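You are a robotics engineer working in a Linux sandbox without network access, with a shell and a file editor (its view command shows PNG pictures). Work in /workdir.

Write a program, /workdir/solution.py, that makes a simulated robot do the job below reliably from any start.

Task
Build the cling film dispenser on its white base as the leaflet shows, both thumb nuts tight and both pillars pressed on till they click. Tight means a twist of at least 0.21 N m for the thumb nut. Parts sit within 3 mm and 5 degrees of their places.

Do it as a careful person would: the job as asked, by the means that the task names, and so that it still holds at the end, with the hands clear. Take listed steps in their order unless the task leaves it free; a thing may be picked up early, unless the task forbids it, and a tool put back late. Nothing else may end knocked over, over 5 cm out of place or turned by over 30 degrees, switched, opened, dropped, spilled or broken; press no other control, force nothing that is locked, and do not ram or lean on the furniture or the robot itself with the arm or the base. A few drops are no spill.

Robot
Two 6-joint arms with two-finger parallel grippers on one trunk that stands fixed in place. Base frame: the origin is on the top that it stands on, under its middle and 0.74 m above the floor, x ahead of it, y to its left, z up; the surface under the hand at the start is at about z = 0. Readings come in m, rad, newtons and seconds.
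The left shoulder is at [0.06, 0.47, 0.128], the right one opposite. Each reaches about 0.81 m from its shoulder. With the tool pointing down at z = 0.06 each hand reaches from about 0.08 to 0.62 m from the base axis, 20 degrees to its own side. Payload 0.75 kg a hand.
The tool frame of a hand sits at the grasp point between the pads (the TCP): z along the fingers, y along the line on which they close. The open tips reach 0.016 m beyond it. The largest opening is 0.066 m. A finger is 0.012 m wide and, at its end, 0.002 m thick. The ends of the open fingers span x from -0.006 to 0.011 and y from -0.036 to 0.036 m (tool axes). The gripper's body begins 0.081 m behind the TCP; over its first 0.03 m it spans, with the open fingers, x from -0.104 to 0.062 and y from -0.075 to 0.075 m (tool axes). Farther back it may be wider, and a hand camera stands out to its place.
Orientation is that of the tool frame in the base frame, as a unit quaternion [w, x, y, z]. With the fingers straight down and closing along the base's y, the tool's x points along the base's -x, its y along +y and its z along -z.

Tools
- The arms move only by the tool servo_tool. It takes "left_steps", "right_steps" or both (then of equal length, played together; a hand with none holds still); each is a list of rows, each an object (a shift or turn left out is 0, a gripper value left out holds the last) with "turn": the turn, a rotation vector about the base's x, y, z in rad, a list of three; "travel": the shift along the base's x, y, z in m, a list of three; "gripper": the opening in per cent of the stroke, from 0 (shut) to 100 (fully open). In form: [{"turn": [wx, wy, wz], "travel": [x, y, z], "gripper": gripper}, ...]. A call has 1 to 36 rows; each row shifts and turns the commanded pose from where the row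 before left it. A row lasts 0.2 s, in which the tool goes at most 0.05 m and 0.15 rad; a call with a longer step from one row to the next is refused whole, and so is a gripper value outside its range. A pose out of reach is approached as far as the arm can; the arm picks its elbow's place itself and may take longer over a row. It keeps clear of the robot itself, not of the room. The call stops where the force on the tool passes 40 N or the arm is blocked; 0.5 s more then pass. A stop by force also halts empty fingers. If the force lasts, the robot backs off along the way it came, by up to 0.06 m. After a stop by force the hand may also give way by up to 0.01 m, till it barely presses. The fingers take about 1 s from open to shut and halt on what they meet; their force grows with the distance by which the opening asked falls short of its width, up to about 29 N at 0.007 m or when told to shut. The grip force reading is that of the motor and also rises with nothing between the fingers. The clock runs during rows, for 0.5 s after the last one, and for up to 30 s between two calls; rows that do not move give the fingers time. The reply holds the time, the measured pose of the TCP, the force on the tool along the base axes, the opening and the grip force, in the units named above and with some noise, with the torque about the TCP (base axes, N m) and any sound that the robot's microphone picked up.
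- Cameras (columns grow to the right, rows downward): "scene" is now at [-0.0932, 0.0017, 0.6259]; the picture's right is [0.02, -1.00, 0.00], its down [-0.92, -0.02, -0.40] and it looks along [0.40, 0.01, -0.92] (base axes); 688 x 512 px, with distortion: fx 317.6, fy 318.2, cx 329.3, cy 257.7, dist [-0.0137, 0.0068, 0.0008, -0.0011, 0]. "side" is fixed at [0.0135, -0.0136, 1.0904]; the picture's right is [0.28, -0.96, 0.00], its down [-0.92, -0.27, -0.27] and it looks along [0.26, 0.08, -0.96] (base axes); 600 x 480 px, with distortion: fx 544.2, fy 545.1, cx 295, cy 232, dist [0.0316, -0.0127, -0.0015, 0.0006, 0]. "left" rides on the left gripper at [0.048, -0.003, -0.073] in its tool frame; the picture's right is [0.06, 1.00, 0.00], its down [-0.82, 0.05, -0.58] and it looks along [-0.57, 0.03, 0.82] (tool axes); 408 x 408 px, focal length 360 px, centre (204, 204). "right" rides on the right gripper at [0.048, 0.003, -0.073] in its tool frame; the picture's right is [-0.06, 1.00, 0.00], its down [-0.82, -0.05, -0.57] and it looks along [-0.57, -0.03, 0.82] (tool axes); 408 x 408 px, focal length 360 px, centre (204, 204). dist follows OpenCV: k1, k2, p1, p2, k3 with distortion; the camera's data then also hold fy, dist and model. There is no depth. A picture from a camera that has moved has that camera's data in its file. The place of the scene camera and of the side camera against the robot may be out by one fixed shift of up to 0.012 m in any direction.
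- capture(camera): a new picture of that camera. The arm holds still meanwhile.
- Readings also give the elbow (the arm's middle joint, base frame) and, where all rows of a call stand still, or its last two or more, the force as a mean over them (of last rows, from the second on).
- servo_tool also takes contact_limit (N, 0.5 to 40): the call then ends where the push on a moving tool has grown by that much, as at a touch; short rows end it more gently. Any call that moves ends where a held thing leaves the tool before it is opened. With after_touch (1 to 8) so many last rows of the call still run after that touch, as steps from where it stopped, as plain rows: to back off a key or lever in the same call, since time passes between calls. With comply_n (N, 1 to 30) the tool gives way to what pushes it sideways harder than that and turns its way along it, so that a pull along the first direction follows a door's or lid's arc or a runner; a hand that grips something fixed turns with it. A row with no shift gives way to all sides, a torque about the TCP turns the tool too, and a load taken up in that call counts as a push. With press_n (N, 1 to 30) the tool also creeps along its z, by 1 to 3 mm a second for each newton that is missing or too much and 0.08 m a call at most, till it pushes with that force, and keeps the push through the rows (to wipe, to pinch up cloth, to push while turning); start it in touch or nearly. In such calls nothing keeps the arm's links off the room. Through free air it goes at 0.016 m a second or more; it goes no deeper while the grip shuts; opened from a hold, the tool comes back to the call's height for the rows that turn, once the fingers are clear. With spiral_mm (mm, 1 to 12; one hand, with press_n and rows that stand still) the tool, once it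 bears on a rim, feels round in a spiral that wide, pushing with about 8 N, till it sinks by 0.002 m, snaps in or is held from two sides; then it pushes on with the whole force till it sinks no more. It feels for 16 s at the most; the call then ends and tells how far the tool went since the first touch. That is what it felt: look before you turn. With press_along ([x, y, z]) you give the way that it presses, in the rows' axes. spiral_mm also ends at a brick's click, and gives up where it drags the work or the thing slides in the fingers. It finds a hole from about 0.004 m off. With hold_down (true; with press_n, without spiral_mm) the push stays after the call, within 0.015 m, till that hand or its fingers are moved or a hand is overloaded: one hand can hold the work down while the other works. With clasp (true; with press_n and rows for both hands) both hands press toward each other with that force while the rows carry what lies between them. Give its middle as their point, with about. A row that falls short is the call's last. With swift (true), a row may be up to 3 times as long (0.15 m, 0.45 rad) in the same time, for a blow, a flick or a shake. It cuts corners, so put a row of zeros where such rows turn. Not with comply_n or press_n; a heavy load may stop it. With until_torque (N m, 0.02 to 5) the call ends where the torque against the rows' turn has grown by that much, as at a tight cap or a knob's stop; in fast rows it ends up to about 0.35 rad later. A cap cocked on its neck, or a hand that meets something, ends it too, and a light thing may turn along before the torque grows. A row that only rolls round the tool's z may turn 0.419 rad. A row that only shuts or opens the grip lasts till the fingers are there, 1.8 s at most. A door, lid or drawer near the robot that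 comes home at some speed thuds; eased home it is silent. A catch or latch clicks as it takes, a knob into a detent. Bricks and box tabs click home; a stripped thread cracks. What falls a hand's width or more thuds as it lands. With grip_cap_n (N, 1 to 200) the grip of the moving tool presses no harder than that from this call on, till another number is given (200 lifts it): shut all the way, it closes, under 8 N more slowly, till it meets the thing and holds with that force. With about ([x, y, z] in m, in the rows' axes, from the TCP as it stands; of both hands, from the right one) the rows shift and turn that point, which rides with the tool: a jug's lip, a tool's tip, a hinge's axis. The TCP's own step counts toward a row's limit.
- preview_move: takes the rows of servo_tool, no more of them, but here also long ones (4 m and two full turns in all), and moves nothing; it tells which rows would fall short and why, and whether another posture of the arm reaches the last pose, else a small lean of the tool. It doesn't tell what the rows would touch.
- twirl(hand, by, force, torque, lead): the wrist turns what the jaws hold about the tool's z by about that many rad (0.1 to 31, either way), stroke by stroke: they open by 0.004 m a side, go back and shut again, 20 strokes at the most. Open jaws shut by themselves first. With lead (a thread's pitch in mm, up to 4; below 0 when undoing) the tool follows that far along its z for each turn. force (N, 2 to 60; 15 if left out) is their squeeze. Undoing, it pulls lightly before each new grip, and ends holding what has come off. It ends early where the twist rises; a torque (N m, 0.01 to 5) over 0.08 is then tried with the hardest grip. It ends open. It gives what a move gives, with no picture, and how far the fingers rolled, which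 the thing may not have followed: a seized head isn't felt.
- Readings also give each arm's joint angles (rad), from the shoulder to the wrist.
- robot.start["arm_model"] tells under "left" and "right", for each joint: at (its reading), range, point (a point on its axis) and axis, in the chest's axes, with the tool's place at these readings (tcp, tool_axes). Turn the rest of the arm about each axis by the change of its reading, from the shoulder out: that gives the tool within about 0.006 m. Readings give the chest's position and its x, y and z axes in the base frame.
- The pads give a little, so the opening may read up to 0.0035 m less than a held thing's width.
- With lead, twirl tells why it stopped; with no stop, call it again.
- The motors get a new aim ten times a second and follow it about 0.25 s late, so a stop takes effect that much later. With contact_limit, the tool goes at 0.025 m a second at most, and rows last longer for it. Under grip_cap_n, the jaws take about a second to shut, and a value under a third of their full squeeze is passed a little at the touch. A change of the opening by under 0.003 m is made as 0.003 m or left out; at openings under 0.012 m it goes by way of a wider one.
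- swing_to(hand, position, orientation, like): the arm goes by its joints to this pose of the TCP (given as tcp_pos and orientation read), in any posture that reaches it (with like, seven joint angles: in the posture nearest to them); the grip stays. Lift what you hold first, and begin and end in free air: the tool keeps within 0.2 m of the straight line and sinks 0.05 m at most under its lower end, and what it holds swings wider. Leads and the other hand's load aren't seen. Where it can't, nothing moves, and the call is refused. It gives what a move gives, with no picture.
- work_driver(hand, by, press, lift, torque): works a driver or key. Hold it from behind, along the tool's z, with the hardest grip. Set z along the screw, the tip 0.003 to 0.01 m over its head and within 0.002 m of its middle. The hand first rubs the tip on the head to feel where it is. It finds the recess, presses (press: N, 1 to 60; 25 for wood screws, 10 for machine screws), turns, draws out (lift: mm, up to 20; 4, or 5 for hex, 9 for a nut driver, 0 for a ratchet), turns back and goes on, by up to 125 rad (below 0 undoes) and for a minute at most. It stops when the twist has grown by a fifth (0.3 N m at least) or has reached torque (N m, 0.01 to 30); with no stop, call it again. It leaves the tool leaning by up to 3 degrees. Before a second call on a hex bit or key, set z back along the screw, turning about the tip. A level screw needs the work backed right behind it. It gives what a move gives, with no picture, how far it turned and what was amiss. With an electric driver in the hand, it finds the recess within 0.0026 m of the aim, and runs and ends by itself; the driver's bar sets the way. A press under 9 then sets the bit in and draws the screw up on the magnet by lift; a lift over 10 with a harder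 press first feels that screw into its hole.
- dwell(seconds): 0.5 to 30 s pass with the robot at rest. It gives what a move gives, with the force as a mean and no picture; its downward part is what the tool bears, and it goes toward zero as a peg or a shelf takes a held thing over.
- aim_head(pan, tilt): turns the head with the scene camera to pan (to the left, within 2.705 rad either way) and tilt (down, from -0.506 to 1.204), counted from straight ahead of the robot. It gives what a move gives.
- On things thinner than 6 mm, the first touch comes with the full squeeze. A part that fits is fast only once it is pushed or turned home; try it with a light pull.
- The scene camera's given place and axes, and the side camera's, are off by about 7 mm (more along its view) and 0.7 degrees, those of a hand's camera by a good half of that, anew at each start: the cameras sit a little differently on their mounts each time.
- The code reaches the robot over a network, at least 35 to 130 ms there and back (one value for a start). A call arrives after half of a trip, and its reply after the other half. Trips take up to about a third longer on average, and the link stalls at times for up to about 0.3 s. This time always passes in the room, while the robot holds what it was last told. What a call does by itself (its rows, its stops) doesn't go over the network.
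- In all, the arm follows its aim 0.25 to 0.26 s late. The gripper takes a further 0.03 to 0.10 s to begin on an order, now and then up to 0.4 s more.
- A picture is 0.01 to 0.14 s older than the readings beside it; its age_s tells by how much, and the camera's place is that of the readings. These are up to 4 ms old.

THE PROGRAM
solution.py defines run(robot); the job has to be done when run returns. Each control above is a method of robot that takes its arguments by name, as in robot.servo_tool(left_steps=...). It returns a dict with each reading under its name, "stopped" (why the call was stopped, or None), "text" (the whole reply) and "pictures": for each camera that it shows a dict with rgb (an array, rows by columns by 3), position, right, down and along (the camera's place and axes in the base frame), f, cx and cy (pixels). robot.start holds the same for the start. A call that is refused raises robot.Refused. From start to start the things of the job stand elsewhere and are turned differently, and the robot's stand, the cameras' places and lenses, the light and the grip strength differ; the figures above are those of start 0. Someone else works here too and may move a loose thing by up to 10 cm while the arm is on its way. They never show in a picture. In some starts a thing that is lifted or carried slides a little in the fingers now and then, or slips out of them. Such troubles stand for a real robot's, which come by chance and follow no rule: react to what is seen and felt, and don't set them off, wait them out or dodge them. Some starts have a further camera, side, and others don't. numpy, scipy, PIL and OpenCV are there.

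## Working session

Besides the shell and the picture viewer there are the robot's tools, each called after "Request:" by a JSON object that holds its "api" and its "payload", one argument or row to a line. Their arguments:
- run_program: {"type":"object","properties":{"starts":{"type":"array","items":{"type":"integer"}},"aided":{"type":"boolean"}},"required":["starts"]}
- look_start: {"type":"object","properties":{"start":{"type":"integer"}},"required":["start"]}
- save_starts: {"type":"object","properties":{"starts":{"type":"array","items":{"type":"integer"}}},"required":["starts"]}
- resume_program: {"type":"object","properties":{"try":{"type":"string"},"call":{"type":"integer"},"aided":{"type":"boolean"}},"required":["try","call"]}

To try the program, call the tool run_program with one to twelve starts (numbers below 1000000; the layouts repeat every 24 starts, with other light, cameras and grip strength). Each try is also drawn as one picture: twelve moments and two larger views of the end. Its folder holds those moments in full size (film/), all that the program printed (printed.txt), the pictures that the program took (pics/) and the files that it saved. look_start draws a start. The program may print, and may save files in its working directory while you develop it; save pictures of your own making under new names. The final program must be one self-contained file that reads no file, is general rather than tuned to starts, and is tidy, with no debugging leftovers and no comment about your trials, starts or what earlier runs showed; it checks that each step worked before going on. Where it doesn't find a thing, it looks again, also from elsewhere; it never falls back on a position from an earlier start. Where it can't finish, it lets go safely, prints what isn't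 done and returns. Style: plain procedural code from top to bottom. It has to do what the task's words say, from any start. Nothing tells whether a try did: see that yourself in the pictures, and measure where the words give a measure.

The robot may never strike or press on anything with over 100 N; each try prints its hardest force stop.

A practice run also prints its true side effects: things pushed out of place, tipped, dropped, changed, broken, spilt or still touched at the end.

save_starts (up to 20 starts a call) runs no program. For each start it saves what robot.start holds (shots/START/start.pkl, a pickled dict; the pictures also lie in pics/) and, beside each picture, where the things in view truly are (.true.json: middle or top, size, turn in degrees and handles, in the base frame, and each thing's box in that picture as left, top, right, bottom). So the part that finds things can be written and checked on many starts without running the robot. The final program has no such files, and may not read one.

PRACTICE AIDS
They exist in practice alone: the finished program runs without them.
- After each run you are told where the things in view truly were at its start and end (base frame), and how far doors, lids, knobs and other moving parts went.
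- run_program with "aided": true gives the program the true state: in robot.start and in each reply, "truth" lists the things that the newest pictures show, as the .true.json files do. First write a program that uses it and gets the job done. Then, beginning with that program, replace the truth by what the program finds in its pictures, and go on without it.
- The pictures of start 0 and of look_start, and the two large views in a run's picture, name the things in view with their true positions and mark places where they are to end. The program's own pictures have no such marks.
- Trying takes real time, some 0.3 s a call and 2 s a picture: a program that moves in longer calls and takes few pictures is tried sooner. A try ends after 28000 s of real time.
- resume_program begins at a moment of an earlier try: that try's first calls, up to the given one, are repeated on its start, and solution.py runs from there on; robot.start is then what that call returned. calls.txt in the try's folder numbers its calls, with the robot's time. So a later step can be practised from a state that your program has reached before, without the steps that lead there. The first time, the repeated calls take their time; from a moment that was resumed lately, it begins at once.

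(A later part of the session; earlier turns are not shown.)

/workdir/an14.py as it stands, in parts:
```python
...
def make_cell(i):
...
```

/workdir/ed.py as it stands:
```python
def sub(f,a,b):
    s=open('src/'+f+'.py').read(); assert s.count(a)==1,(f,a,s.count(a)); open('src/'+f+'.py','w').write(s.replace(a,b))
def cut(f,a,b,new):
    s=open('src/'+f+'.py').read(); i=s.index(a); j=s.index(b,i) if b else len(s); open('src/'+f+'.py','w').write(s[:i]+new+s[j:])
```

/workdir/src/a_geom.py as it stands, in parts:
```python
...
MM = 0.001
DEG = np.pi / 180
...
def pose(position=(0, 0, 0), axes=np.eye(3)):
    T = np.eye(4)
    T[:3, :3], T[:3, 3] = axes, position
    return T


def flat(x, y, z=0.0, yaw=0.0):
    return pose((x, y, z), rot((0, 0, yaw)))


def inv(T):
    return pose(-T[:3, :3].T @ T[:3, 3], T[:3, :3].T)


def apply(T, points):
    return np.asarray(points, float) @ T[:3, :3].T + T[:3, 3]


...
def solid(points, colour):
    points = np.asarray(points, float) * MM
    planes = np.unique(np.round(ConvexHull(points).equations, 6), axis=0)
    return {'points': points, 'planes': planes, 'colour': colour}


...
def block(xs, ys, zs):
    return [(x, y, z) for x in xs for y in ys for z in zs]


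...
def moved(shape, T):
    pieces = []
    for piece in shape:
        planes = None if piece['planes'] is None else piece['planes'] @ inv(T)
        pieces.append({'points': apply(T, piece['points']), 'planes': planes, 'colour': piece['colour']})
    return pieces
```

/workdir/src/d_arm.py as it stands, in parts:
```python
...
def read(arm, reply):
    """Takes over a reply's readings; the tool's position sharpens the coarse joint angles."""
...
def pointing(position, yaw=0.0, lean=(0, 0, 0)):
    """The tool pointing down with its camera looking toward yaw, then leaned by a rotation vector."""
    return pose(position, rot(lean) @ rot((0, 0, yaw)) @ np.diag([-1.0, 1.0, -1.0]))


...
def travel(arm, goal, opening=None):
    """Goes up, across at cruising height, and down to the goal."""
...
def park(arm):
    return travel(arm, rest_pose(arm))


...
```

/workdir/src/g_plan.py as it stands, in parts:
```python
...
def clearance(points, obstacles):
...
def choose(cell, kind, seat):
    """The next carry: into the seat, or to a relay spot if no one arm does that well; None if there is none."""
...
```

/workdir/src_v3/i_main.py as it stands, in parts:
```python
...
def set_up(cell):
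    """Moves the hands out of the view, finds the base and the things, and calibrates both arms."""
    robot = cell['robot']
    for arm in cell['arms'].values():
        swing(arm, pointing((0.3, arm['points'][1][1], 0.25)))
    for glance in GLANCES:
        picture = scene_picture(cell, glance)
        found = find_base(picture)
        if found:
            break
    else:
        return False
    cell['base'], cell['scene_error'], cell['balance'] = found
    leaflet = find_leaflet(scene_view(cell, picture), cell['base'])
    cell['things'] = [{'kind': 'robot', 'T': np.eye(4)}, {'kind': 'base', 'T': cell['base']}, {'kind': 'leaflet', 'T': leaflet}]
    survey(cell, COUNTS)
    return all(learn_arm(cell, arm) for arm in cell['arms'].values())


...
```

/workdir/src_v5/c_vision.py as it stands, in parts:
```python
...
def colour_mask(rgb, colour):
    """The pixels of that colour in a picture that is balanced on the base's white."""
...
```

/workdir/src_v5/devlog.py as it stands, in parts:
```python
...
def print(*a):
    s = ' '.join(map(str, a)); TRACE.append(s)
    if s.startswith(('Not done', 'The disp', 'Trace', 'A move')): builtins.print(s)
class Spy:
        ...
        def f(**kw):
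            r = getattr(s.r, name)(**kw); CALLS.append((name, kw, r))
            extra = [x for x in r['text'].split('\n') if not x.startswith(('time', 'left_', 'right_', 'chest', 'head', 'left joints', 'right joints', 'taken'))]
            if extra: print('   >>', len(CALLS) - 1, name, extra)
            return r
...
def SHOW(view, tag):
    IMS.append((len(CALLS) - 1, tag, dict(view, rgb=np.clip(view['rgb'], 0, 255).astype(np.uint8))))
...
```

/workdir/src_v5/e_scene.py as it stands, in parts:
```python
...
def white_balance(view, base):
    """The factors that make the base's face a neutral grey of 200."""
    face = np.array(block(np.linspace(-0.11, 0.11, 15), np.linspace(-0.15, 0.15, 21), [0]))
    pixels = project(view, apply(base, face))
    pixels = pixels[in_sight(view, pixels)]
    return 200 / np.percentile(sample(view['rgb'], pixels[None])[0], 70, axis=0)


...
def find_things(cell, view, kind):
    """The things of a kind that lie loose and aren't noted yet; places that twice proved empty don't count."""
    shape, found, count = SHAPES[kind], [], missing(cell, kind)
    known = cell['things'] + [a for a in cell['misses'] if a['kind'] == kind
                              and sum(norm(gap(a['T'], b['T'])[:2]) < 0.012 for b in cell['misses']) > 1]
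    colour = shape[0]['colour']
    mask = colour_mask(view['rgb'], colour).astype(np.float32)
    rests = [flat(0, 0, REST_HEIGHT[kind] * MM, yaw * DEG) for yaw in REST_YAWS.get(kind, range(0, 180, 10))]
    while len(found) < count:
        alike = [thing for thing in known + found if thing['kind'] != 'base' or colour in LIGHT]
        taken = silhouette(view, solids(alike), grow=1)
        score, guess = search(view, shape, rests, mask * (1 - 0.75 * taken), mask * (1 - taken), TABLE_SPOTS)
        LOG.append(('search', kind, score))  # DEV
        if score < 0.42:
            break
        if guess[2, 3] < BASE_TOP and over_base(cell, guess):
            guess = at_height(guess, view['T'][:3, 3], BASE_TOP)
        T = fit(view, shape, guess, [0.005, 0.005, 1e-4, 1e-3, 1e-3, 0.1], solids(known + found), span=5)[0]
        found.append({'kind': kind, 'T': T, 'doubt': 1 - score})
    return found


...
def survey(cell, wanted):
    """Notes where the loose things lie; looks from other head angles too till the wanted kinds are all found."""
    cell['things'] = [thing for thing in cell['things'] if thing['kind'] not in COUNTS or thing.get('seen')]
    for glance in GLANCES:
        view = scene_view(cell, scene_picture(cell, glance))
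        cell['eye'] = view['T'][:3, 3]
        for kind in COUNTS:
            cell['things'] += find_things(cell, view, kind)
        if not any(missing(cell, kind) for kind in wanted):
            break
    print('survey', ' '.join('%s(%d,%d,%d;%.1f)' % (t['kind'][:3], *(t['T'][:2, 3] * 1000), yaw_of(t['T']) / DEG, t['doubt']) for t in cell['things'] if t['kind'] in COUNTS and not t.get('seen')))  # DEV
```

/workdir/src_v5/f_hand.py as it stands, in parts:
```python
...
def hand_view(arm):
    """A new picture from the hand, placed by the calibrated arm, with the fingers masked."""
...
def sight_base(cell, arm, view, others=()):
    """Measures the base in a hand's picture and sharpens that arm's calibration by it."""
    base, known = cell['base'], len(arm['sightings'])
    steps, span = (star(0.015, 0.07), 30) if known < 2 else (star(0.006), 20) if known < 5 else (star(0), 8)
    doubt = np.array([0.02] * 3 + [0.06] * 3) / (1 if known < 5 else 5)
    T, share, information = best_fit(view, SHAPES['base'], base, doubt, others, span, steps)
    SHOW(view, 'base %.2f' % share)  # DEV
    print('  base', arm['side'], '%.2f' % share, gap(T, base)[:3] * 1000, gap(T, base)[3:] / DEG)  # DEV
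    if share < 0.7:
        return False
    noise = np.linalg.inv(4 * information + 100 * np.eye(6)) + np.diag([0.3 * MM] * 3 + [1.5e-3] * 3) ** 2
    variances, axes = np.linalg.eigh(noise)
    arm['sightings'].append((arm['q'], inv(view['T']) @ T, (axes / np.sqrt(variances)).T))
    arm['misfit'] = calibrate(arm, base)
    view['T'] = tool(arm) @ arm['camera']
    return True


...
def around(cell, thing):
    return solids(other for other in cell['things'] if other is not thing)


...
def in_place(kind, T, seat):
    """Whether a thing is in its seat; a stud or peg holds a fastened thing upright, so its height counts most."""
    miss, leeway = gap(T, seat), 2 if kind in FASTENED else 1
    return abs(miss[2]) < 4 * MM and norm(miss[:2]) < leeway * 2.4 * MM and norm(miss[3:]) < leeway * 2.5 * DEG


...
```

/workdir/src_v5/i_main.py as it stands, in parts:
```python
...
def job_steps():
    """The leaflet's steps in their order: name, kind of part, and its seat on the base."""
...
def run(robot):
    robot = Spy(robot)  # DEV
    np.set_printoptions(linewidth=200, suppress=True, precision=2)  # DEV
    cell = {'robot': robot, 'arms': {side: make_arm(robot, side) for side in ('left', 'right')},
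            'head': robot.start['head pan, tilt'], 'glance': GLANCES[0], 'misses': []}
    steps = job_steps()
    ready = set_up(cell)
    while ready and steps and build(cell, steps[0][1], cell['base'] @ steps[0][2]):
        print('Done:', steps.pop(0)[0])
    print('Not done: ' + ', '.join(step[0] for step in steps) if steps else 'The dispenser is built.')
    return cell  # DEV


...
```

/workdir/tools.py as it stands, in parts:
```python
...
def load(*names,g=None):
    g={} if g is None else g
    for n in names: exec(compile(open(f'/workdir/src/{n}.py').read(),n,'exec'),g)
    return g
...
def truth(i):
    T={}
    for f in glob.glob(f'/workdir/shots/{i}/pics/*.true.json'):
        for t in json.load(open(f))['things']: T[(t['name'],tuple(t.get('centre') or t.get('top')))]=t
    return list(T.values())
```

View /workdir/runs/017_start4/film.png

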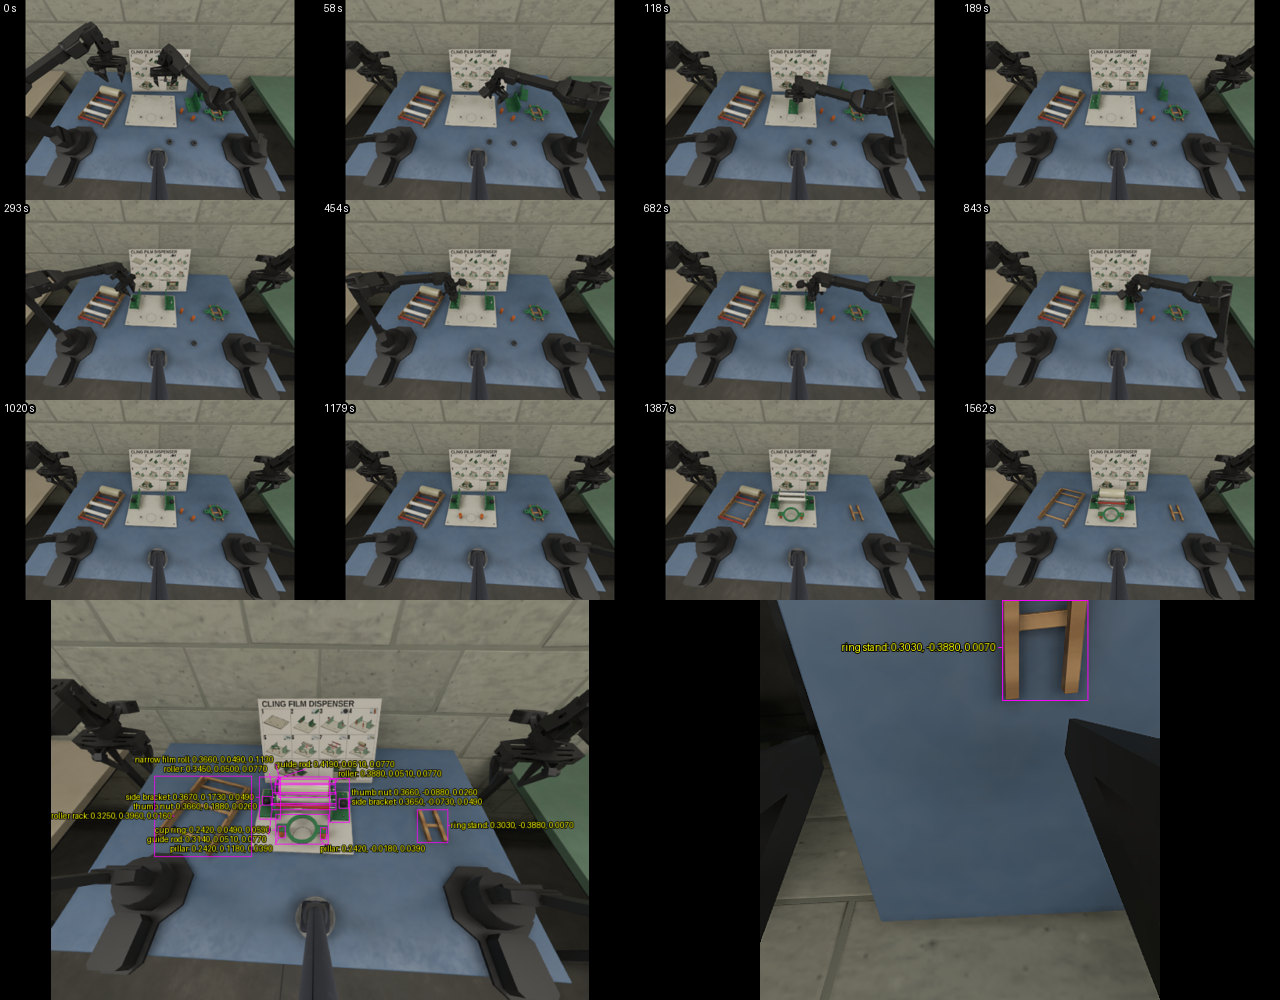

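```bash
cd /workdir && grep -B14 -A6 "CARRY FAILED" runs/017_start23/trace.txt runs/017_start28/trace.txt | cut -d: -f2- | cut -d/ -f3- | cut -c1-190; echo; grep -B28 "NOT BUILT  " runs/017_start25/trace.txt | cut -c1-170; grep "   load" runs/017_start28/trace.txt | awk '{print $2,$5}' | tr '\n' ';'
```

```text
trace.txt-  base left 0.95 [ 0.25 -0.73  0.33] [ 0.02 -0.03  0.1 ]
trace.txt-  base left 0.96 [ 0.24 -0.12  0.16] [ 0.04 -0.04 -0.05]
trace.txt-left errors [  1.98  -3.66   0.4    2.32   2.63   1.21   2.31  -1.33  -1.62 -17.39   9.97   0.29   0.27   0.44   1.69  -1.59  -0.34] misfit [ 7.47 26.37  9.47  3.66  5.47  1.95  0.
trace.txt-  base right 0.91 [ 4.77 -4.7  -2.25] [-1.8  -1.71 -0.93]
trace.txt-  base right 0.94 [-0.2   0.07  1.88] [ 0.45 -0.56  0.17]
trace.txt-  base right 0.96 [-0.15  0.68 -0.16] [0.31 0.25 0.06]
trace.txt-  base right 0.94 [-0.52 -0.34 -1.01] [-0.02 -0.06  0.05]
trace.txt-  base right 0.91 [-0.05 -0.31  1.31] [ 0.81 -0.13  0.15]
trace.txt-  base right 0.94 [ 0.15  0.49 -0.13] [ 0.05  0.05 -0.08]
trace.txt-  base right 0.95 [-0.63  0.02  0.22] [-0.07 -0.09  0.07]
trace.txt-right errors [  5.44  -4.09  -0.22   0.1    0.01  -9.93   1.29   2.2   36.72 -10.43 -29.62   0.39  -0.33  -0.15  -3.84  -1.21   0.41] misfit [ 5.56 24.53  2.32  1.48  7.18  2.3   2
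trace.txt-survey rin(249,-408,69;0.1) bra(373,-267,1;0.1) bra(464,-309,-177;0.1) pil(249,-185,0;0.3) pil(298,-163,0;0.3) nut(168,-178,-2;0.2) nut(265,-277,-2;0.3) rod(401,369,75;0.1) rod(233
trace.txt-carry right bracket cost 1.2 relay lean 10.0 q [ 0.66  0.08  2.03 -0.17  0.91  0.73] [ 1.12  0.67  1.06 -0.2   1.35  1.17] 38
trace.txt-  locate bracket 0.07 [-0.11 -0.39  0.  ] [ 0.   -0.01  1.85] sd [1.04 0.29 0.35]
CARRY FAILED   40
trace.txt-NOT BUILT relay 43
trace.txt-survey rin(249,-408,69;0.1) bra(464,-309,-177;0.0) bra(410,-213,1;0.1) pil(249,-185,0;0.3) pil(298,-163,0;0.3) nut(168,-178,-2;0.2) nut(265,-278,-2;0.3) rod(401,369,75;0.1) rod(233
trace.txt-carry right bracket cost 1.2 relay lean 10.0 q [ 0.71  0.26  1.77 -0.17  0.99  0.77] [ 1.12  0.67  1.06 -0.2   1.35  1.17] 44
trace.txt-  locate bracket 0.98 [ 0.44  0.96 -0.03] [-0.04  0.18  0.01] sd [0.17 0.1  0.28]
trace.txt-  gripped bracket w 5.7 [-0.6   0.3  -0.51] [-0.03  0.11 -0.07]
trace.txt-   fit_held bracket 0.7 0.96 [ 0.06 -0.05 -0.08] [0.07 0.15 0.02] w 5.7
--
trace.txt-  gripped bracket w 5.3 [-0.08 -0.51 -0.03] [ 0.04 -0.29  0.21]
trace.txt-   fit_held bracket 0.7 0.92 [ 0.07 -0.13  0.14] [-0.41 -0.03  0.25] w 5.3
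trace.txt-   fit_held bracket 0.4 0.93 [-0.17  0.01  0.16] [ 0.12  0.06 -0.1 ] w 5.3
trace.txt-   fit_held bracket 4.0 0.93 [-0.34  0.01  0.22] [ 0.11  0.19 -0.11] w 5.3
trace.txt-  base right 0.76 [-0.25 -0.4   0.1 ] [0.26 0.25 0.18]
trace.txt-   lower 0.5 [-0.8   0.87  0.93] [ 0.13 -0.12  0.18]
trace.txt-   lower -3.0 [-0.9   1.08  0.69] [ 0.23 -0.06  0.28]
trace.txt-   fit_held bracket 0.4 0.88 [0.04 0.04 0.17] [ 0.25  0.16 -0.09] w 5.3
trace.txt-   fit_held bracket 4.0 0.90 [-0.11  0.05  0.1 ] [ 0.28  0.32 -0.1 ] w 5.3
trace.txt-  at bottom True [-1.02  1.11  0.51] [-0.03  0.1   0.33]
trace.txt-NOT BUILT relay 60
trace.txt-survey rin(318,-393,92;0.1) bra(486,-313,163;0.1) pil(256,-223,0;0.3) pil(308,-154,0;0.3) nut(104,-72,3;0.2) nut(104,-211,0;0.2) rod(204,427,75;0.1) rod(373,387,76;0.1) fil(443,365
trace.txt-carry left bracket cost 1.1  lean 10.0 q [ 1.11  0.64  1.1  -0.19  1.33  1.19] [ 0.89  0.31  1.65 -0.18  1.08  1.  ] 61
trace.txt-  locate bracket 0.07 [-8.11  0.93 -0.  ] [-0.   -0.    1.24] sd [0.83 0.3  0.35]
CARRY FAILED   63
trace.txt-NOT BUILT  66
trace.txt-survey rin(318,-393,92;0.1) bra(337,56,0;0.1) bra(486,-313,163;0.1) pil(256,-223,0;0.3) pil(308,-154,0;0.3) nut(104,-72,2;0.2) nut(104,-211,0;0.2) rod(204,427,75;0.1) rod(373,387,7
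trace.txt-carry left bracket cost 0.3  lean 0.0 q [ 1.    0.52  1.31 -0.03  1.33  1.05] [ 0.83  0.38  1.53 -0.03  1.24  0.87] 67
trace.txt-  locate bracket 1.00 [-0.23 -0.69  0.18] [0.08 0.17 0.49] sd [0.17 0.09 0.28]
trace.txt-  gripped bracket w 5.3 [-0.04 -0.16  0.74] [-0.18 -0.04 -0.09]
trace.txt-   fit_held bracket 0.7 0.94 [-0.23  0.07  0.63] [-0.28 -0.14  0.  ] w 5.3

  at bottom True [-0.36  2.98  6.56] [ 3.66  0.11 -0.31]
   fit_held rod 0.4 0.96 [0.03 0.03 0.02] [-0.06  0.2  -0.22] w 12.1
   fit_held rod 4.0 0.95 [-0.2   0.02  0.14] [-0.09  0.29 -0.2 ] w 12.1
  base left 0.00 [0. 0. 0.] [0. 0. 0.]
   lower 16.6 [ 1.45 -0.94 20.22] [-0.26 -0.27  0.12]
   lower 11.7 [ 1.5  -1.86 15.25] [-0.44 -0.26 -0.04]
   lower 6.8 [-0.34 -0.95  9.98] [-0.2   0.13 -0.02]
   lower 1.9 [ 0.42 -1.63  4.56] [-0.22 -0.12 -0.27]
   lower -3.0 [ 0.17 -1.84  4.46] [-0.57 -0.5  -0.4 ]
   fit_held rod 0.4 0.77 [ 0.34 -0.08  0.82] [ 0.01 -0.96  0.14] w 12.1
   fit_held rod 4.0 0.95 [ 1.39  0.01 -0.63] [ 0.02 -3.63  0.01] w 12.1
SLID 707
  at bottom True [ 0.03 -0.31  6.2 ] [-4.2  -0.49 -0.43]
   fit_held rod 0.4 0.95 [-0.01 -0.   -0.  ] [-0.01  0.04 -0.04] w 12.1
   fit_held rod 4.0 0.95 [-0.36 -0.01  0.16] [-0.02  0.08 -0.04] w 12.1
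  base left 0.00 [0. 0. 0.] [0. 0. 0.]
   lower 16.6 [ 0.34 -0.97 16.52] [-0.08 -0.15  0.04]
   lower 11.7 [ 0.03 -0.67 12.5 ] [-0.23  0.12  0.1 ]
   lower 6.8 [ 0.61 -1.19  9.78] [-0.44 -0.13 -0.07]
   lower 1.9 [ 1.27 -1.66  4.89] [-0.52 -0.33 -0.11]
   lower -3.0 [ 1.51 -1.86  4.83] [-0.87 -0.47 -0.28]
   fit_held rod 0.4 0.89 [0.23 0.03 0.66] [-0.01 -0.96  0.06] w 12.1
   fit_held rod 4.0 0.96 [ 0.3   0.02 -0.08] [ 0.04 -3.4   0.12] w 12.1
  at bottom True [ 0.34 -1.94  4.86] [-1.83 -0.5  -0.33]
  level 0.69 loose 0.99 [-0.02 -1.6   6.77]
  seated rod 0.99 [-0.02 -1.6   6.77] [-4.98 -0.03 -0.26] sd [ 0.05  1.67  0.81 15.19 34.71  3.24]
  level 0.68 loose 0.99 [-0.   -1.45  6.82]
  seated rod 0.99 [-0.   -1.45  6.82] [-5.1   0.   -0.26] sd [ 0.05  1.66  0.82 15.27 34.72  3.37]
NOT BUILT  728
-0.031 0.07];-0.037 0.19];-0.051 0.28];-0.053 0.28];-0.055 0.27];-0.054 0.36];-0.059 0.37];-0.072 0.41];-0.064 0.41];-0.073 0.43];0.013 0.06];0.013 0.07];0.019 0.02];0.019 0.04];0.010 0.02];0.018 0.03];0.013 0.06];0.015 0.04];0.015 0.0];0.019 0.04];0.021 0.06];0.021 0.05];0.018 0.08];0.015 0.06];0.015 0.09];0.019 0.08];0.016 0.08];0.030 0.05];0.052 0.28];0.055 0.36];0.063 0.36];0.058 0.3];0.060 0.31];0.053 0.25];0.043 0.12];0.040 0.16];0.047 0.2];0.053 0.29];0.055 0.28];0.064 0.36];0.064 0.33];0.066 0.37];0.068 0.4];
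```

```bash
cd /workdir && n=$(grep -n "NOT BUILT  728" runs/017_start25/trace.txt | cut -d: -f1); sed -n "$((n-75)),$((n+40))p" runs/017_start25/trace.txt | grep -v "fit_held rod 0.4" | cut -c1-150
```

```text
  locate roller 1.00 [ 2.46 -1.78  0.13] [-0.11 -0.03 -0.08] sd [0.1  0.42 0.32]
  locate roller 0.99 [0.04 0.23 0.14] [ 0.16  0.   -0.16] sd [0.05 0.43 0.26]
  gripped roller w 23.1 [-0.15  0.92  0.29] [ 0.21 -0.    0.05]
   fit_held roller 0.7 0.96 [ 0.32  0.09 -0.16] [-0.   -0.21 -0.06] w 23.1
   fit_held roller 0.4 0.93 [ 0.13 -0.06  0.09] [-0.01  0.28 -0.04] w 23.1
   fit_held roller 4.0 0.93 [ 0.2  -0.07 -0.55] [-0.02  0.69 -0.05] w 23.1
  base left 0.00 [0. 0. 0.] [0. 0. 0.]
   lower 26.2 [ 0.21  0.39 24.65] [ 0.26 -0.06 -0.09]
   lower 20.3 [-0.42  0.23 18.45] [ 0.15  0.11 -0.19]
   lower 14.5 [-1.53  0.9  12.99] [ 0.33  0.04 -0.36]
   lower 8.7 [-0.66 -0.    5.08] [ 0.21  0.09 -0.12]
   lower 2.8 [-0.76  0.13  2.22] [ 0.02 -0.19 -0.23]
   lower -3.0 [-0.54 -1.61  2.29] [-0.5  -0.43 -0.32]
   fit_held roller 0.4 1.00 [0.5  0.03 0.89] [-0.01  1.39 -0.07] w 23.1
   fit_held roller 4.0 1.00 [0.4  0.05 0.94] [-0.03  1.49 -0.06] w 23.1
  at bottom True [-0.13 -1.33  1.42] [ 0.77 -0.44  0.23]
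   fit_held roller 0.4 0.92 [ 0.02 -0.01  0.14] [-0.    0.11 -0.01] w 23.1
   fit_held roller 4.0 0.92 [-0.07 -0.03  0.67] [-0.02 -0.19 -0.03] w 23.1
  base left 0.00 [0. 0. 0.] [0. 0. 0.]
   lower 26.2 [-0.12  0.44 26.35] [0.15 0.1  0.04]
   lower 20.3 [-0.41  0.35 20.1 ] [ 0.27  0.07 -0.24]
   lower 14.5 [-1.1   0.76 13.26] [ 0.22  0.07 -0.26]
   lower 8.7 [-0.47  1.24  7.98] [ 0.38  0.24 -0.01]
   lower 2.8 [-1.02  1.18  2.33] [0.5  0.33 0.14]
   lower -3.0 [-0.2  -1.35  1.04] [-0.25 -0.27 -0.12]
   fit_held roller 0.4 1.00 [ 0.21 -0.    0.44] [-0.    0.7   0.02] w 23.1
   fit_held roller 4.0 1.00 [-0.31 -0.01  0.1 ] [-0.02  1.15  0.02] w 23.1
  at bottom True [-0.01 -1.25  0.62] [ 0.41 -0.28  0.1 ]
  level 1.00 loose 1.00 [-0.22 -0.59  0.61]
  seated roller 1.00 [-0.19 -1.48  0.04] [-0.05  0.   -0.25] sd [ 1.52  1.63  2.1  25.03 33.53 19.53]
Done: near roller
survey rod(273,256,93;0.1) rod(100,246,92;0.1) fil(346,257,92;0.1)
carry left rod cost 13.6  lean 20.0 q [ 0.53 -0.11  2.47  0.45  0.66 -1.34] [ 0.88  0.82  0.81  0.19  1.27 -0.73] 676
  locate rod 1.00 [ 1.89 -4.22 -0.04] [ 0.02  0.01 -0.13] sd [0.1  0.57 0.34]
  locate rod 0.98 [-0.21  0.04 -0.2 ] [ 0.13  0.   -0.11] sd [0.05 0.47 0.29]
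  gripped rod w 12.1 [-0.36  0.24 -0.65] [-0.06 -0.35  0.66]
   fit_held rod 0.7 0.94 [-0.01  0.09  0.16] [ 0.05 -0.    0.45] w 12.1
   fit_held rod 4.0 0.93 [ 1.58 -0.01 -0.62] [-0.   -0.3  -0.03] w 12.1
  base left 0.00 [0. 0. 0.] [0. 0. 0.]
   lower 16.6 [-0.52  1.38 15.25] [ 0.33  0.15 -0.13]
   lower 11.7 [-0.04  1.36 10.98] [ 0.2   0.04 -0.18]
   lower 6.8 [-0.38  1.11  7.94] [ 0.07  0.14 -0.08]
   lower 1.9 [-0.2   1.13  7.92] [-0.15  0.09 -0.04]
   fit_held rod 4.0 0.96 [ 1.7  -0.01 -0.89] [0.11 3.8  0.24] w 12.1
SLID 697
  at bottom True [-0.36  2.98  6.56] [ 3.66  0.11 -0.31]
   fit_held rod 4.0 0.95 [-0.2   0.02  0.14] [-0.09  0.29 -0.2 ] w 12.1
  base left 0.00 [0. 0. 0.] [0. 0. 0.]
   lower 16.6 [ 1.45 -0.94 20.22] [-0.26 -0.27  0.12]
   lower 11.7 [ 1.5  -1.86 15.25] [-0.44 -0.26 -0.04]
   lower 6.8 [-0.34 -0.95  9.98] [-0.2   0.13 -0.02]
   lower 1.9 [ 0.42 -1.63  4.56] [-0.22 -0.12 -0.27]
   lower -3.0 [ 0.17 -1.84  4.46] [-0.57 -0.5  -0.4 ]
   fit_held rod 4.0 0.95 [ 1.39  0.01 -0.63] [ 0.02 -3.63  0.01] w 12.1
SLID 707
  at bottom True [ 0.03 -0.31  6.2 ] [-4.2  -0.49 -0.43]
   fit_held rod 4.0 0.95 [-0.36 -0.01  0.16] [-0.02  0.08 -0.04] w 12.1
  base left 0.00 [0. 0. 0.] [0. 0. 0.]
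   lower 16.6 [ 0.34 -0.97 16.52] [-0.08 -0.15  0.04]
   lower 11.7 [ 0.03 -0.67 12.5 ] [-0.23  0.12  0.1 ]
   lower 6.8 [ 0.61 -1.19  9.78] [-0.44 -0.13 -0.07]
   lower 1.9 [ 1.27 -1.66  4.89] [-0.52 -0.33 -0.11]
   lower -3.0 [ 1.51 -1.86  4.83] [-0.87 -0.47 -0.28]
   fit_held rod 4.0 0.96 [ 0.3   0.02 -0.08] [ 0.04 -3.4   0.12] w 12.1
  at bottom True [ 0.34 -1.94  4.86] [-1.83 -0.5  -0.33]
  level 0.69 loose 0.99 [-0.02 -1.6   6.77]
  seated rod 0.99 [-0.02 -1.6   6.77] [-4.98 -0.03 -0.26] sd [ 0.05  1.67  0.81 15.19 34.71  3.24]
  level 0.68 loose 0.99 [-0.   -1.45  6.82]
  seated rod 0.99 [-0.   -1.45  6.82] [-5.1   0.   -0.26] sd [ 0.05  1.66  0.82 15.27 34.72  3.37]
NOT BUILT  728
survey rod(100,246,93;0.1) fil(346,257,92;0.1)
carry right rod cost 9.0  lean 10.0 q [ 0.91  0.62  1.12 -0.16  1.24 -0.7 ] [ 0.84  0.67  1.06  0.05  1.3  -0.8 ] 729
  locate rod 1.00 [-0.06 -0.56 -0.02] [ 0.03  0.   -0.16] sd [0.09 0.74 0.34]
  locate rod 0.99 [-0.12 -0.12 -0.05] [-0.03  0.    0.17] sd [0.06 0.44 0.29]
  gripped rod w 11.7 [-0.35  0.23 -1.67] [ 0.43 -0.19  0.04]
   fit_held rod 0.7 0.96 [ 0.23 -0.14 -0.28] [-0.03 -0.49 -0.3 ] w 11.7
   fit_held rod 4.0 0.93 [ 3.43 -0.   -1.07] [ 0.03 -0.37  0.18] w 11.7
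  base right 0.00 [0. 0. 0.] [0. 0. 0.]
   lower 16.6 [ 0.12  0.05 15.44] [-0.01  0.17 -0.03]
   lower 11.7 [-0.64  0.29  8.78] [ 0.08 -0.01  0.16]
   lower 6.8 [-0.77  0.27  4.94] [ 0.18 -0.09 -0.05]
   lower 1.9 [0.25 0.03 2.5 ] [ 0.17 -0.05  0.03]
   lower -3.0 [0.14 0.48 0.09] [ 0.55  0.02 -0.13]
   fit_held rod 4.0 1.00 [ 1.11 -0.02  0.31] [0.   0.61 0.04] w 11.7
  at bottom True [0.1  0.45 0.2 ] [ 0.24  0.03 -0.21]
  level 1.00 loose 1.00 [-0.55 -1.11  0.53]
  seated rod 1.00 [-0.54 -1.15  0.05] [-0.   -0.   -0.22] sd [ 0.05  1.45  0.83 16.77 34.81  1.47]
Done: far rod
survey rod(100,246,93;0.1) fil(346,257,92;0.1)
carry left rod cost 3.6  lean 10.0 q [ 1.39 -0.28  2.6  -0.01  0.67 -0.12] [ 1.21  0.65  1.14 -0.34  1.1  -0.27] 761
  locate rod 1.00 [ 3.82 -2.53 -0.02] [ 0.02  0.   -0.15] sd [0.1  0.56 0.34]
  locate rod 1.00 [0.08 0.   0.04] [ 0.01 -0.    0.02] sd [0.05 0.44 0.3 ]
  gripped rod w 12.1 [ 0.01 -0.58  0.03] [-0.3  -0.15  0.06]
   fit_held rod 0.7 0.96 [ 0.08  0.13 -0.33] [-0.02  0.16  0.17] w 12.1
   fit_held rod 4.0 0.97 [ 0.7  -0.01 -0.17] [-0.03 -0.11 -0.15] w 12.1
  base left 0.34 [-0.83 -0.51 -0.6 ] [0.03 0.19 0.23]
   lower 16.6 [-0.44 -0.03 15.23] [-0.03  0.13 -0.14]
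   lower 11.7 [-0.16 -0.34 10.81] [ 0.25  0.21 -0.28]
   lower 6.8 [-0.04 -1.86  7.91] [-0.44  0.03 -0.33]
   lower 1.9 [-0.63 -0.03  0.18] [ 0.14  0.33 -0.05]
   lower -3.0 [ 0.44 -1.26  0.15] [-0.27 -0.03 -0.27]
   fit_held rod 4.0 0.97 [ 3.47  0.01 -0.96] [-0.03 -0.45 -0.11] w 12.1
  at bottom True [ 0.45 -1.18  0.16] [-0.2  -0.03 -0.12]
  level 1.00 loose 1.00 [-0.17 -0.2  -0.54]
  seated rod 1.00 [-0.37 -0.91 -0.01] [-0.06 -0.   -0.23] sd [ 0.33  1.48  0.91 17.32 34.79  6.42]
Done: near rod
```

```bash
cd /workdir && cat > an35.py <<'E'
import numpy as np,pickle,glob,sys,re
np.set_printoptions(linewidth=220,suppress=True,precision=1)
for d in sorted(sum([glob.glob('runs/%s_start*'%r) for r in sys.argv[1:]],[])):
    CALLS,LOG,IMS,cell=pickle.load(open(d+'/log.pkl','rb'))
    tr=open(d+'/trace.txt').read().split('\n')
    s=[l for l in tr if l.startswith('  seated film')]
    if not s: continue
    i=max(k for k,l in enumerate(tr) if l.startswith('  seated film'))
    b=[l for l in tr[:i] if l.startswith('  at bottom')][-1]
    T=[r['truth'] for n,kw,r in CALLS if r.get('truth')]
    film=[[t for t in x if 'film' in t['name']] for x in T]; film=[f[0] for f in film if f][-1]
    y0=round(film['centre'][1]/0.05)*0.05
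    print(d[5:],'true dy %.0f'%((film['centre'][1]-y0)*1000),'| bottom',b[17:42],'| seated',s[-1][14:42],'|',tr[i-1][2:60],len(s))
E
python an35.py 015 016 017
```

```text
015_start1 true dy 0 | bottom [ 0.79 -0.43 -1.14] [ 0.1 | seated 1.00 [0.49 0.24 0.08] [ 0.4  | at bottom True [ 0.79 -0.43 -1.14] [ 0.11 -0.18 -0.13] 1
015_start10 true dy 1 | bottom [ 0.56  0.65 -0.52] [-0.0 | seated 1.00 [ 0.05  0.61 -0.24] [-0 | at bottom True [ 0.56  0.65 -0.52] [-0.03 -0.24  0.04] 1
015_start17 true dy -1 | bottom [ 0.6  -0.54  0.36] [ 0.1 | seated 1.00 [ 1.16 -0.3   1.  ] [ 0 | at bottom True [ 0.6  -0.54  0.36] [ 0.18 -0.31 -0.12] 1
015_start18 true dy 0 | bottom [ 0.85 -0.69 -0.92] [-0.1 | seated 1.00 [ 0.65  0.59 -0.03] [ 0 | at bottom True [ 0.85 -0.69 -0.92] [-0.16 -0.1   0.04] 1
015_start19 true dy 1 | bottom [1.27 0.95 0.09] [-0.03 - | seated 1.00 [ 0.49  1.05 -0.09] [-0 | at bottom True [1.27 0.95 0.09] [-0.03 -0.07  0.16] 1
015_start2 true dy 1 | bottom [ 0.68  1.8  -0.33] [-0.1 | seated 1.00 [ 0.55  1.72 -0.42] [-0 | at bottom True [ 0.68  1.8  -0.33] [-0.1  -0.15  0.51] 1
015_start20 true dy 1 | bottom [ 0.89  1.26 -0.1 ] [-0.1 | seated 1.00 [ 0.42  0.81 -0.09] [-0 | at bottom True [ 0.89  1.26 -0.1 ] [-0.14 -0.35  0.04] 1
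015_start21 true dy 1 | bottom [ 0.94  1.09 -0.07] [-0.1 | seated 1.00 [0.47 0.83 0.01] [-0.42 | at bottom True [ 0.94  1.09 -0.07] [-0.17 -0.19 -0.11] 1
015_start22 true dy -1 | bottom [ 0.17 -0.46 -0.44] [-0.0 | seated 1.00 [ 0.02 -0.43  0.3 ] [0. | at bottom True [ 0.17 -0.46 -0.44] [-0.07 -0.2  -0.12] 1
015_start23 true dy -2 | bottom [ 0.86 -1.19 -0.18] [-0.2 | seated 1.00 [ 0.12 -1.45  0.52] [ 0 | at bottom True [ 0.86 -1.19 -0.18] [-0.24 -0.17 -0.03] 1
015_start5 true dy -1 | bottom [ 2.02 -0.21 -0.37] [-0.1 | seated 1.00 [ 0.88 -0.33  0.32] [0. | at bottom True [ 2.02 -0.21 -0.37] [-0.12 -0.46 -0.2 ] 1
015_start9 true dy 1 | bottom [ 0.7   0.86 -0.82] [-0.1 | seated 1.00 [ 0.15  0.74 -0.23] [-0 | at bottom True [ 0.7   0.86 -0.82] [-0.1  -0.02 -0.39] 1
016_start12 true dy -1 | bottom [ 1.05 -0.96 -0.32] [-0.1 | seated 1.00 [ 1.31 -0.8   0.1 ] [-0 | level 1.00 loose 1.00 [ 1.06 -0.3   0.87] 1
016_start14 true dy -1 | bottom [ 1.23  0.01 -0.13] [-0.1 | seated 1.00 [ 0.91 -0.02  0.03] [-0 | level 1.00 loose 1.00 [0.88 0.19 0.11] 1
016_start19 true dy -1 | bottom [ 0.27 -0.37 -0.06] [-0.0 | seated 1.00 [-0.07 -0.84  0.1 ] [-0 | level 1.00 loose 1.00 [-0.    0.09  0.76] 1
016_start2 true dy 0 | bottom [ 0.91  0.53 -0.38] [-0.3 | seated 1.00 [0.55 0.49 0.05] [-0.06 | level 1.00 loose 1.00 [0.56 0.72 0.16] 1
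016_start9 true dy 0 | bottom [ 1.1  -0.49 -0.2 ] [-0.1 | seated 1.00 [ 0.54 -0.27  0.07] [-0 | level 1.00 loose 1.00 [0.55 0.15 0.37] 1
017_start23 true dy 0 | bottom [ 0.28 -0.38 -0.84] [-0.2 | seated 1.00 [ 0.06 -0.04  0.03] [-0 | level 1.00 loose 1.00 [ 0.07  0.02 -0.03] 1
017_start25 true dy 1 | bottom [-0.13 -0.59 -0.36] [-0.0 | seated 0.99 [-0.09  1.07 -0.04] [ 0 | level 0.99 loose 0.99 [-0.06  0.92 -0.11] 1
017_start28 true dy 1 | bottom [-0.06  1.08 -1.34] [-0.1 | seated 1.00 [-0.14  1.61 -0.06] [ 0 | level 1.00 loose 1.00 [ 0.03  1.24 -0.46] 1
017_start31 true dy -2 | bottom [ 0.93 -0.58 -0.23] [-0.2 | seated 1.00 [ 0.57 -1.85  0.08] [-0 | level 1.00 loose 1.00 [ 0.5  -1.31  0.7 ] 1
017_start4 true dy -1 | bottom [ 1.17 -0.06  0.21] [-0.2 | seated 1.00 [ 0.98 -1.25  0.14] [-0 | level 1.00 loose 1.00 [ 0.54 -0.38  1.21] 1
017_start40 true dy 0 | bottom [ 0.24 -0.68  0.3 ] [-0.0 | seated 0.99 [-0.12  0.18  0.01] [-0 | level 0.99 loose 0.99 [-0.19  0.24  0.15] 1
```

```bash
cd /workdir && cat > an36.py <<'E'
from an14 import *
import copy
rng=np.random.default_rng(int(sys.argv[1]))
def truth_cell(i):
    cell=make_cell(i)
    cell['things']=[t for t in cell['things'] if t['kind']!='bracket']
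    for t in truth(i):
        if t['name']=='side bracket':
            yaw=(t['yaw']-90)*DEG
            cell['things'].append({'kind':'bracket','T':flat(*t['centre'][:2],0,yaw)@flat(0,-0.030,0)})
    ex=[]
    for t in truth(i):
        if t['name'] in('roller rack','ring stand'):
            s=np.array(t['size'])*500
            ex+=moved([solid(block((-s[0],s[0]),(-s[1],s[1]),(0,30)),'dark')],flat(*t['centre'][:2],0,t['yaw']*DEG))
    return cell,ex
for i in map(int,sys.argv[2:]):
    cell0,ex=truth_cell(i); B=cell0['base']
    if sum(t['kind']=='bracket' for t in cell0['things'])<2: print(i,'one bracket only'); continue
    p=choose(cell0,'bracket',B@job_steps()[0][2]); k0=[n for n,t in enumerate(cell0['things']) if t is p['thing']][0]
    res=[]
    for rep in range(8):
        cell=dict(cell0,things=copy.deepcopy(cell0['things'])); th=cell['things'][k0]
        for _ in range(200):
            a=rng.uniform(0,6.283); d=rng.uniform(0.04,0.1)
            T=pose((d*np.cos(a),d*np.sin(a),0))@th['T']
            pts=apply(T,np.array(block(np.linspace(-66,66,12),np.linspace(-3,63,8),(5,20,70)))*MM)
            pts[:,2]+=0.001
            if clearance(pts,around(cell,th)+ex)>3*MM: break
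        else: continue
        th['T']=T; o='(%d,%d) '%(*(T[:2,3]*1000),)
        for name,kind,seat in job_steps()[:2]:
            for k in range(3):
                p=choose(cell,kind,B@seat)
                if p is None: o+='NONE|'; break
                o+='%s%.0f'%(p['arm']['side'][0],p['cost'])
                p['thing']['T']=p['end']; p['thing']['seen']=True
                if p['relay']: o+='>'
                else: p['thing']['built']=True; o+='|'; break
        res.append(o)
    print(i,'  '.join(res),flush=True)
E
(python an36.py 1 0 1 2 3 5 6 7 8 9 10 11 > /tmp/a.txt 2>&1 &) ; python an36.py 2 12 13 14 15 16 17 18 19 20 21 22 23 > /tmp/b.txt 2>&1; sleep 5; cat /tmp/a.txt /tmp/b.txt; grep -h -B3 -A3 "CARRY FAILED   \(40\|62\|73\|63\)$" runs/01[4-7]*/trace.txt | grep -o "^survey.\{70\}\|^carry [a-z]* [a-z]*\|CARRY.*"
```

```text
0 (272,-185) r1>l1|r2|  (399,-234) r1>l1|r2|  (329,-190) r1>l1|r2|  (314,-192) r1>l1|r2|  (323,-208) r2>l1|r5|  (407,-237) r1>l1|r2|  (284,-183) r1>l1|r2|  (398,-226) r1>l1|r2|
1 (323,-328) r7|r0|  (326,-282) r7|r0|  (396,-322) r3>l1|r0|  (325,-332) r7|r0|  (402,-301) r7|r0|  (404,-286) r7|r0|  (397,-289) r7|r0|  (398,-310) r7|r0|
2 (334,-216) r1>l1|r0|  (336,-281) r1>l1|r0|  (404,-230) r1>l1|r0|  (381,-197) r1>l1|r0|  (308,-194) r1>l1|r0|  (385,-286) r1>l1|r0|  (291,-219) r1>l1|r0|  (304,-194) r1>l1|r0|
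3 (309,-260) r1>l1|r0|  (314,-192) r1>l1|r0|  (372,-196) r1>l1|r0|  (294,-231) r1>l1|r0|  (324,-210) r1>l1|r0|  (464,-274) r1>l1|r1|  (322,-207) r1>l1|r0|  (340,-270) r1>l1|r0|
5 (398,-278) r1>l1|r0|  (343,-180) r1>l1|r0|  (364,-183) r1>l1|r0|  (358,-182) r1>l1|r0|  (404,-284) r1>l1|r1|  (402,-288) r1>l1|r1|  (345,-189) r1>l1|r0|  (357,-309) r1>l1|r0|
6 (382,-400) r3>l2|r0|  (435,-408) r5>l2|r1|  (401,-373) r8|r0|  (315,-300) r8|r1|  (414,-388) r8|r1|  (359,-306) r8|r0|  (413,-341) r8|r0|  (397,-382) r8|r0|
7 (322,-228) r1>l1|r0|  (302,-288) r1>l1|r0|  (312,-253) r1>l1|r0|  (307,-246) r1>l1|r0|  (308,-247) r1>l1|r0|  (317,-248) r1>l1|r0|  (304,-277) r1>l1|r0|  (315,-232) r1>l1|r0|
8 (386,-266) r1>l1|r1|  (388,-269) r1>l1|r1|  (385,-280) r1>l1|r1|  (370,-266) r1>l1|r1|  (348,-265) r1>l1|r1|  (327,-290) r1>l1|r1|  (374,-262) r1>l1|r1|  (335,-270) r1>l1|r1|
9 (325,-277) r1>l1|r3|  (294,-246) r1>l1|r3|  (324,-242) r1>l1|r3|  (324,-267) r1>l1|r3|  (318,-279) r1>l1|r3|  (332,-193) r1>l1|r3|  (272,-259) r1>l1|r3|  (347,-303) r1>l1|r3|
10 (343,-224) r2>l1|r3|  (350,-243) r2>l1|r3|  (321,-261) r2>l1|r3|  (309,-229) r2>l1|r3|  (366,-225) r2>l1|r3|  (400,-204) r2>l1|r3|  (402,-221) r2>l1|r3|  (366,-243) r2>l1|r3|
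11 (313,-248) r1>l1|r1|  (398,-286) r3>l1|r1|  (317,-232) r1>l1|r1|  (325,-261) r1>l1|r1|  (307,-249) r1>l1|r1|  (344,-261) r1>l1|r1|  (317,-220) r1>l1|r1|  (425,-300) NONE|NONE|
12 (373,-248) r1>l1|r0|  (309,-355) r1>l1|r0|  (393,-265) r1>l1|r0|  (337,-356) r1>l1|r0|  (305,-352) r1>l1|r0|  (325,-353) r1>l1|r0|  (359,-266) r1>l1|r0|  (331,-349) r1>l1|r0|
13 (310,-269) r1>l1|r1|  (397,-227) r1>l1|r1|  (380,-198) r1>l1|r1|  (416,-270) r2>l1|r1|  (407,-286) NONE|NONE|  (401,-199) r1>l1|r1|  (361,-186) r1>l1|r1|  (412,-266) r1>l1|r1|
14 (398,-236) r1>l1|r0|  (399,-279) r1>l1|r0|  (299,-257) r1>l1|r0|  (316,-307) r1>l1|r0|  (290,-238) r1>l1|r0|  (305,-308) r1>l1|r0|  (401,-244) r1>l1|r0|  (304,-267) r1>l1|r0|
15 (394,-270) r1>l1|r1|  (361,-260) r1>l1|r1|  (367,-271) r1>l1|r1|  (381,-298) r2>l1|r1|  (357,-255) r1>l1|r1|  (396,-284) r2>l1|r1|  (354,-285) r1>l1|r1|  (447,-257) r1>l1|r1|
16 (311,-373) r6|r0|  (294,-382) r6|r0|  (375,-404) r6|r0|  (330,-316) r7|r0|  (338,-402) r6|r0|  (413,-395) r6|r0|  (346,-400) r6|r0|  (329,-387) r6|r0|
17 (349,-389) r8|r0|  (400,-360) r8|r0|  (389,-396) r4>l2|r1|  (403,-382) r8|r1|  (399,-365) r8|r0|  (346,-366) r8|r0|  (362,-365) r8|r0|  (361,-390) r8|r0|
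18 (424,-323) r6|r0|  (422,-331) r6|r0|  (357,-369) r6|r0|  (368,-371) r6|r0|  (419,-320) r6|r0|  (353,-380) r6|r0|  (424,-308) r6|r0|  (419,-355) r7|r0|
19 (391,-287) r2>l1|r0|  (388,-257) r1>l1|r0|  (404,-294) r5>l1|r0|  (389,-298) r5>l1|r0|  (374,-293) r3>l1|r0|  (409,-291) r3>l1|r0|  (366,-287) r1>l1|r0|  (344,-268) r1>l1|r0|
20 (447,-225) r2>l1|r4|  (413,-245) NONE|NONE|  (385,-236) NONE|NONE|  (379,-148) r2>l1|r4|  (449,-240) r6>l1|r4|  (390,-146) r2>l1|r4|  (440,-228) r2>l1|r4|  (433,-223) r2>l1|r4|
21 (377,-272) r1>l1|r1|  (327,-312) r1>l1|r1|  (424,-263) r1>l1|r1|  (421,-258) r1>l1|r1|  (289,-281) r1>l1|r1|  (325,-286) r1>l1|r1|  (291,-222) r1>l1|r1|  (314,-241) r1>l1|r1|
22 (416,-208) r5>l1|r3|  (338,-194) r1>l1|r2|  (436,-214) r9>l1|r3|  (367,-202) r3>l1|r2|  (385,-204) r6>l1|r2|  (420,-209) r5>l1|r3|  (449,-216) r8>l1|r5|  (359,-200) r1>l1|r2|
23 (402,-223) r1>l1|r1|  (412,-277) r3>l1|r1|  (415,-264) r1>l1|r1|  (414,-239) r1>l1|r1|  (382,-187) r1>l1|r1|  (406,-237) r1>l1|r1|  (422,-221) r1>l1|r1|  (422,-254) r1>l1|r1|
survey rin(294,-408,55;0.1) bra(354,-281,-3;0.1) bra(503,-326,175;0.1) pil(3
carry right bracket
CARRY FAILED   40
survey rin(294,-408,55;0.1) bra(504,-326,174;0.2) bra(387,-301,-2;0.2) pil(3
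carry right bracket
survey rin(243,-376,93;0.1) bra(500,-269,-176;0.1) pil(249,-174,0;0.2) pil(1
carry left bracket
CARRY FAILED   62
survey rin(243,-376,93;0.1) bra(500,-269,-176;0.1) bra(321,55,0;0.1) pil(249
carry left bracket
CARRY FAILED   73
survey rin(249,-408,69;0.1) bra(464,-309,-178;0.0) bra(339,-5,0;0.1) pil(249
carry left bracket
survey rin(249,-408,69;0.1) bra(373,-267,1;0.1) bra(464,-309,-177;0.1) pil(2
carry right bracket
CARRY FAILED   40
survey rin(249,-408,69;0.1) bra(464,-309,-177;0.0) bra(410,-213,1;0.1) pil(2
carry right bracket
survey rin(318,-393,92;0.1) bra(486,-313,163;0.1) pil(256,-223,0;0.3) pil(30
carry left bracket
CARRY FAILED   63
survey rin(318,-393,92;0.1) bra(337,56,0;0.1) bra(486,-313,163;0.1) pil(256,
carry left bracket
```

```bash
cd /workdir && python - <<'E'
from ed import *
sub('f_hand', "leeway * 2.4 * MM", "leeway * 2.2 * MM")
sub('e_scene', "found.append({'kind': kind, 'T': T, 'doubt': 1 - score})", "found.append({'kind': kind, 'T': T, 'doubt': 1 - score, 'eye': view['T'][:3, 3]})")
sub('e_scene', "        cell['eye'] = view['T'][:3, 3]\n", "")
sub('f_hand', "cell['eye']", "thing['eye']")
sub('e_scene', "    mask = colour_mask(view['rgb'], colour).astype(np.float32)\n", "    mask = np.float32(colour_mask(view['rgb'], colour) & (view['hidden'] == 0))\n")
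sub('f_hand', """    noise = np.linalg.inv(4 * information""", """    if not known:
        arm['balance'] = white_balance(view, T)
    noise = np.linalg.inv(4 * information""")
s=open('src/i_main.py').read()
i=s.index("    while ready and steps and build"); j=s.index("    return cell  # DEV")
s=s[:i]+'''    for arm in cell['arms'].values():
        sign = np.sign(arm['points'][1][1])
        for x, y, z, lean in ((0.3, 0.42, 0.33, 20), (0.15, 0.25, 0.35, 20), (0.3, 0.2, 0.33, 20), (0.22, 0.3, 0.4, 15), (0.2, 0.3, 0.35, 0)):
            ok = travel(arm, pointing((x, sign * y, z), 0, (0, lean * DEG, 0)))
            SHOW(hand_view(arm), 'scout %s %s' % (arm['side'], ok))
        park(arm)
'''+s[j:]
open('src/x_main.py','w').write(s)
E
bash mk.sh x_main
```

```text
(no output)
```

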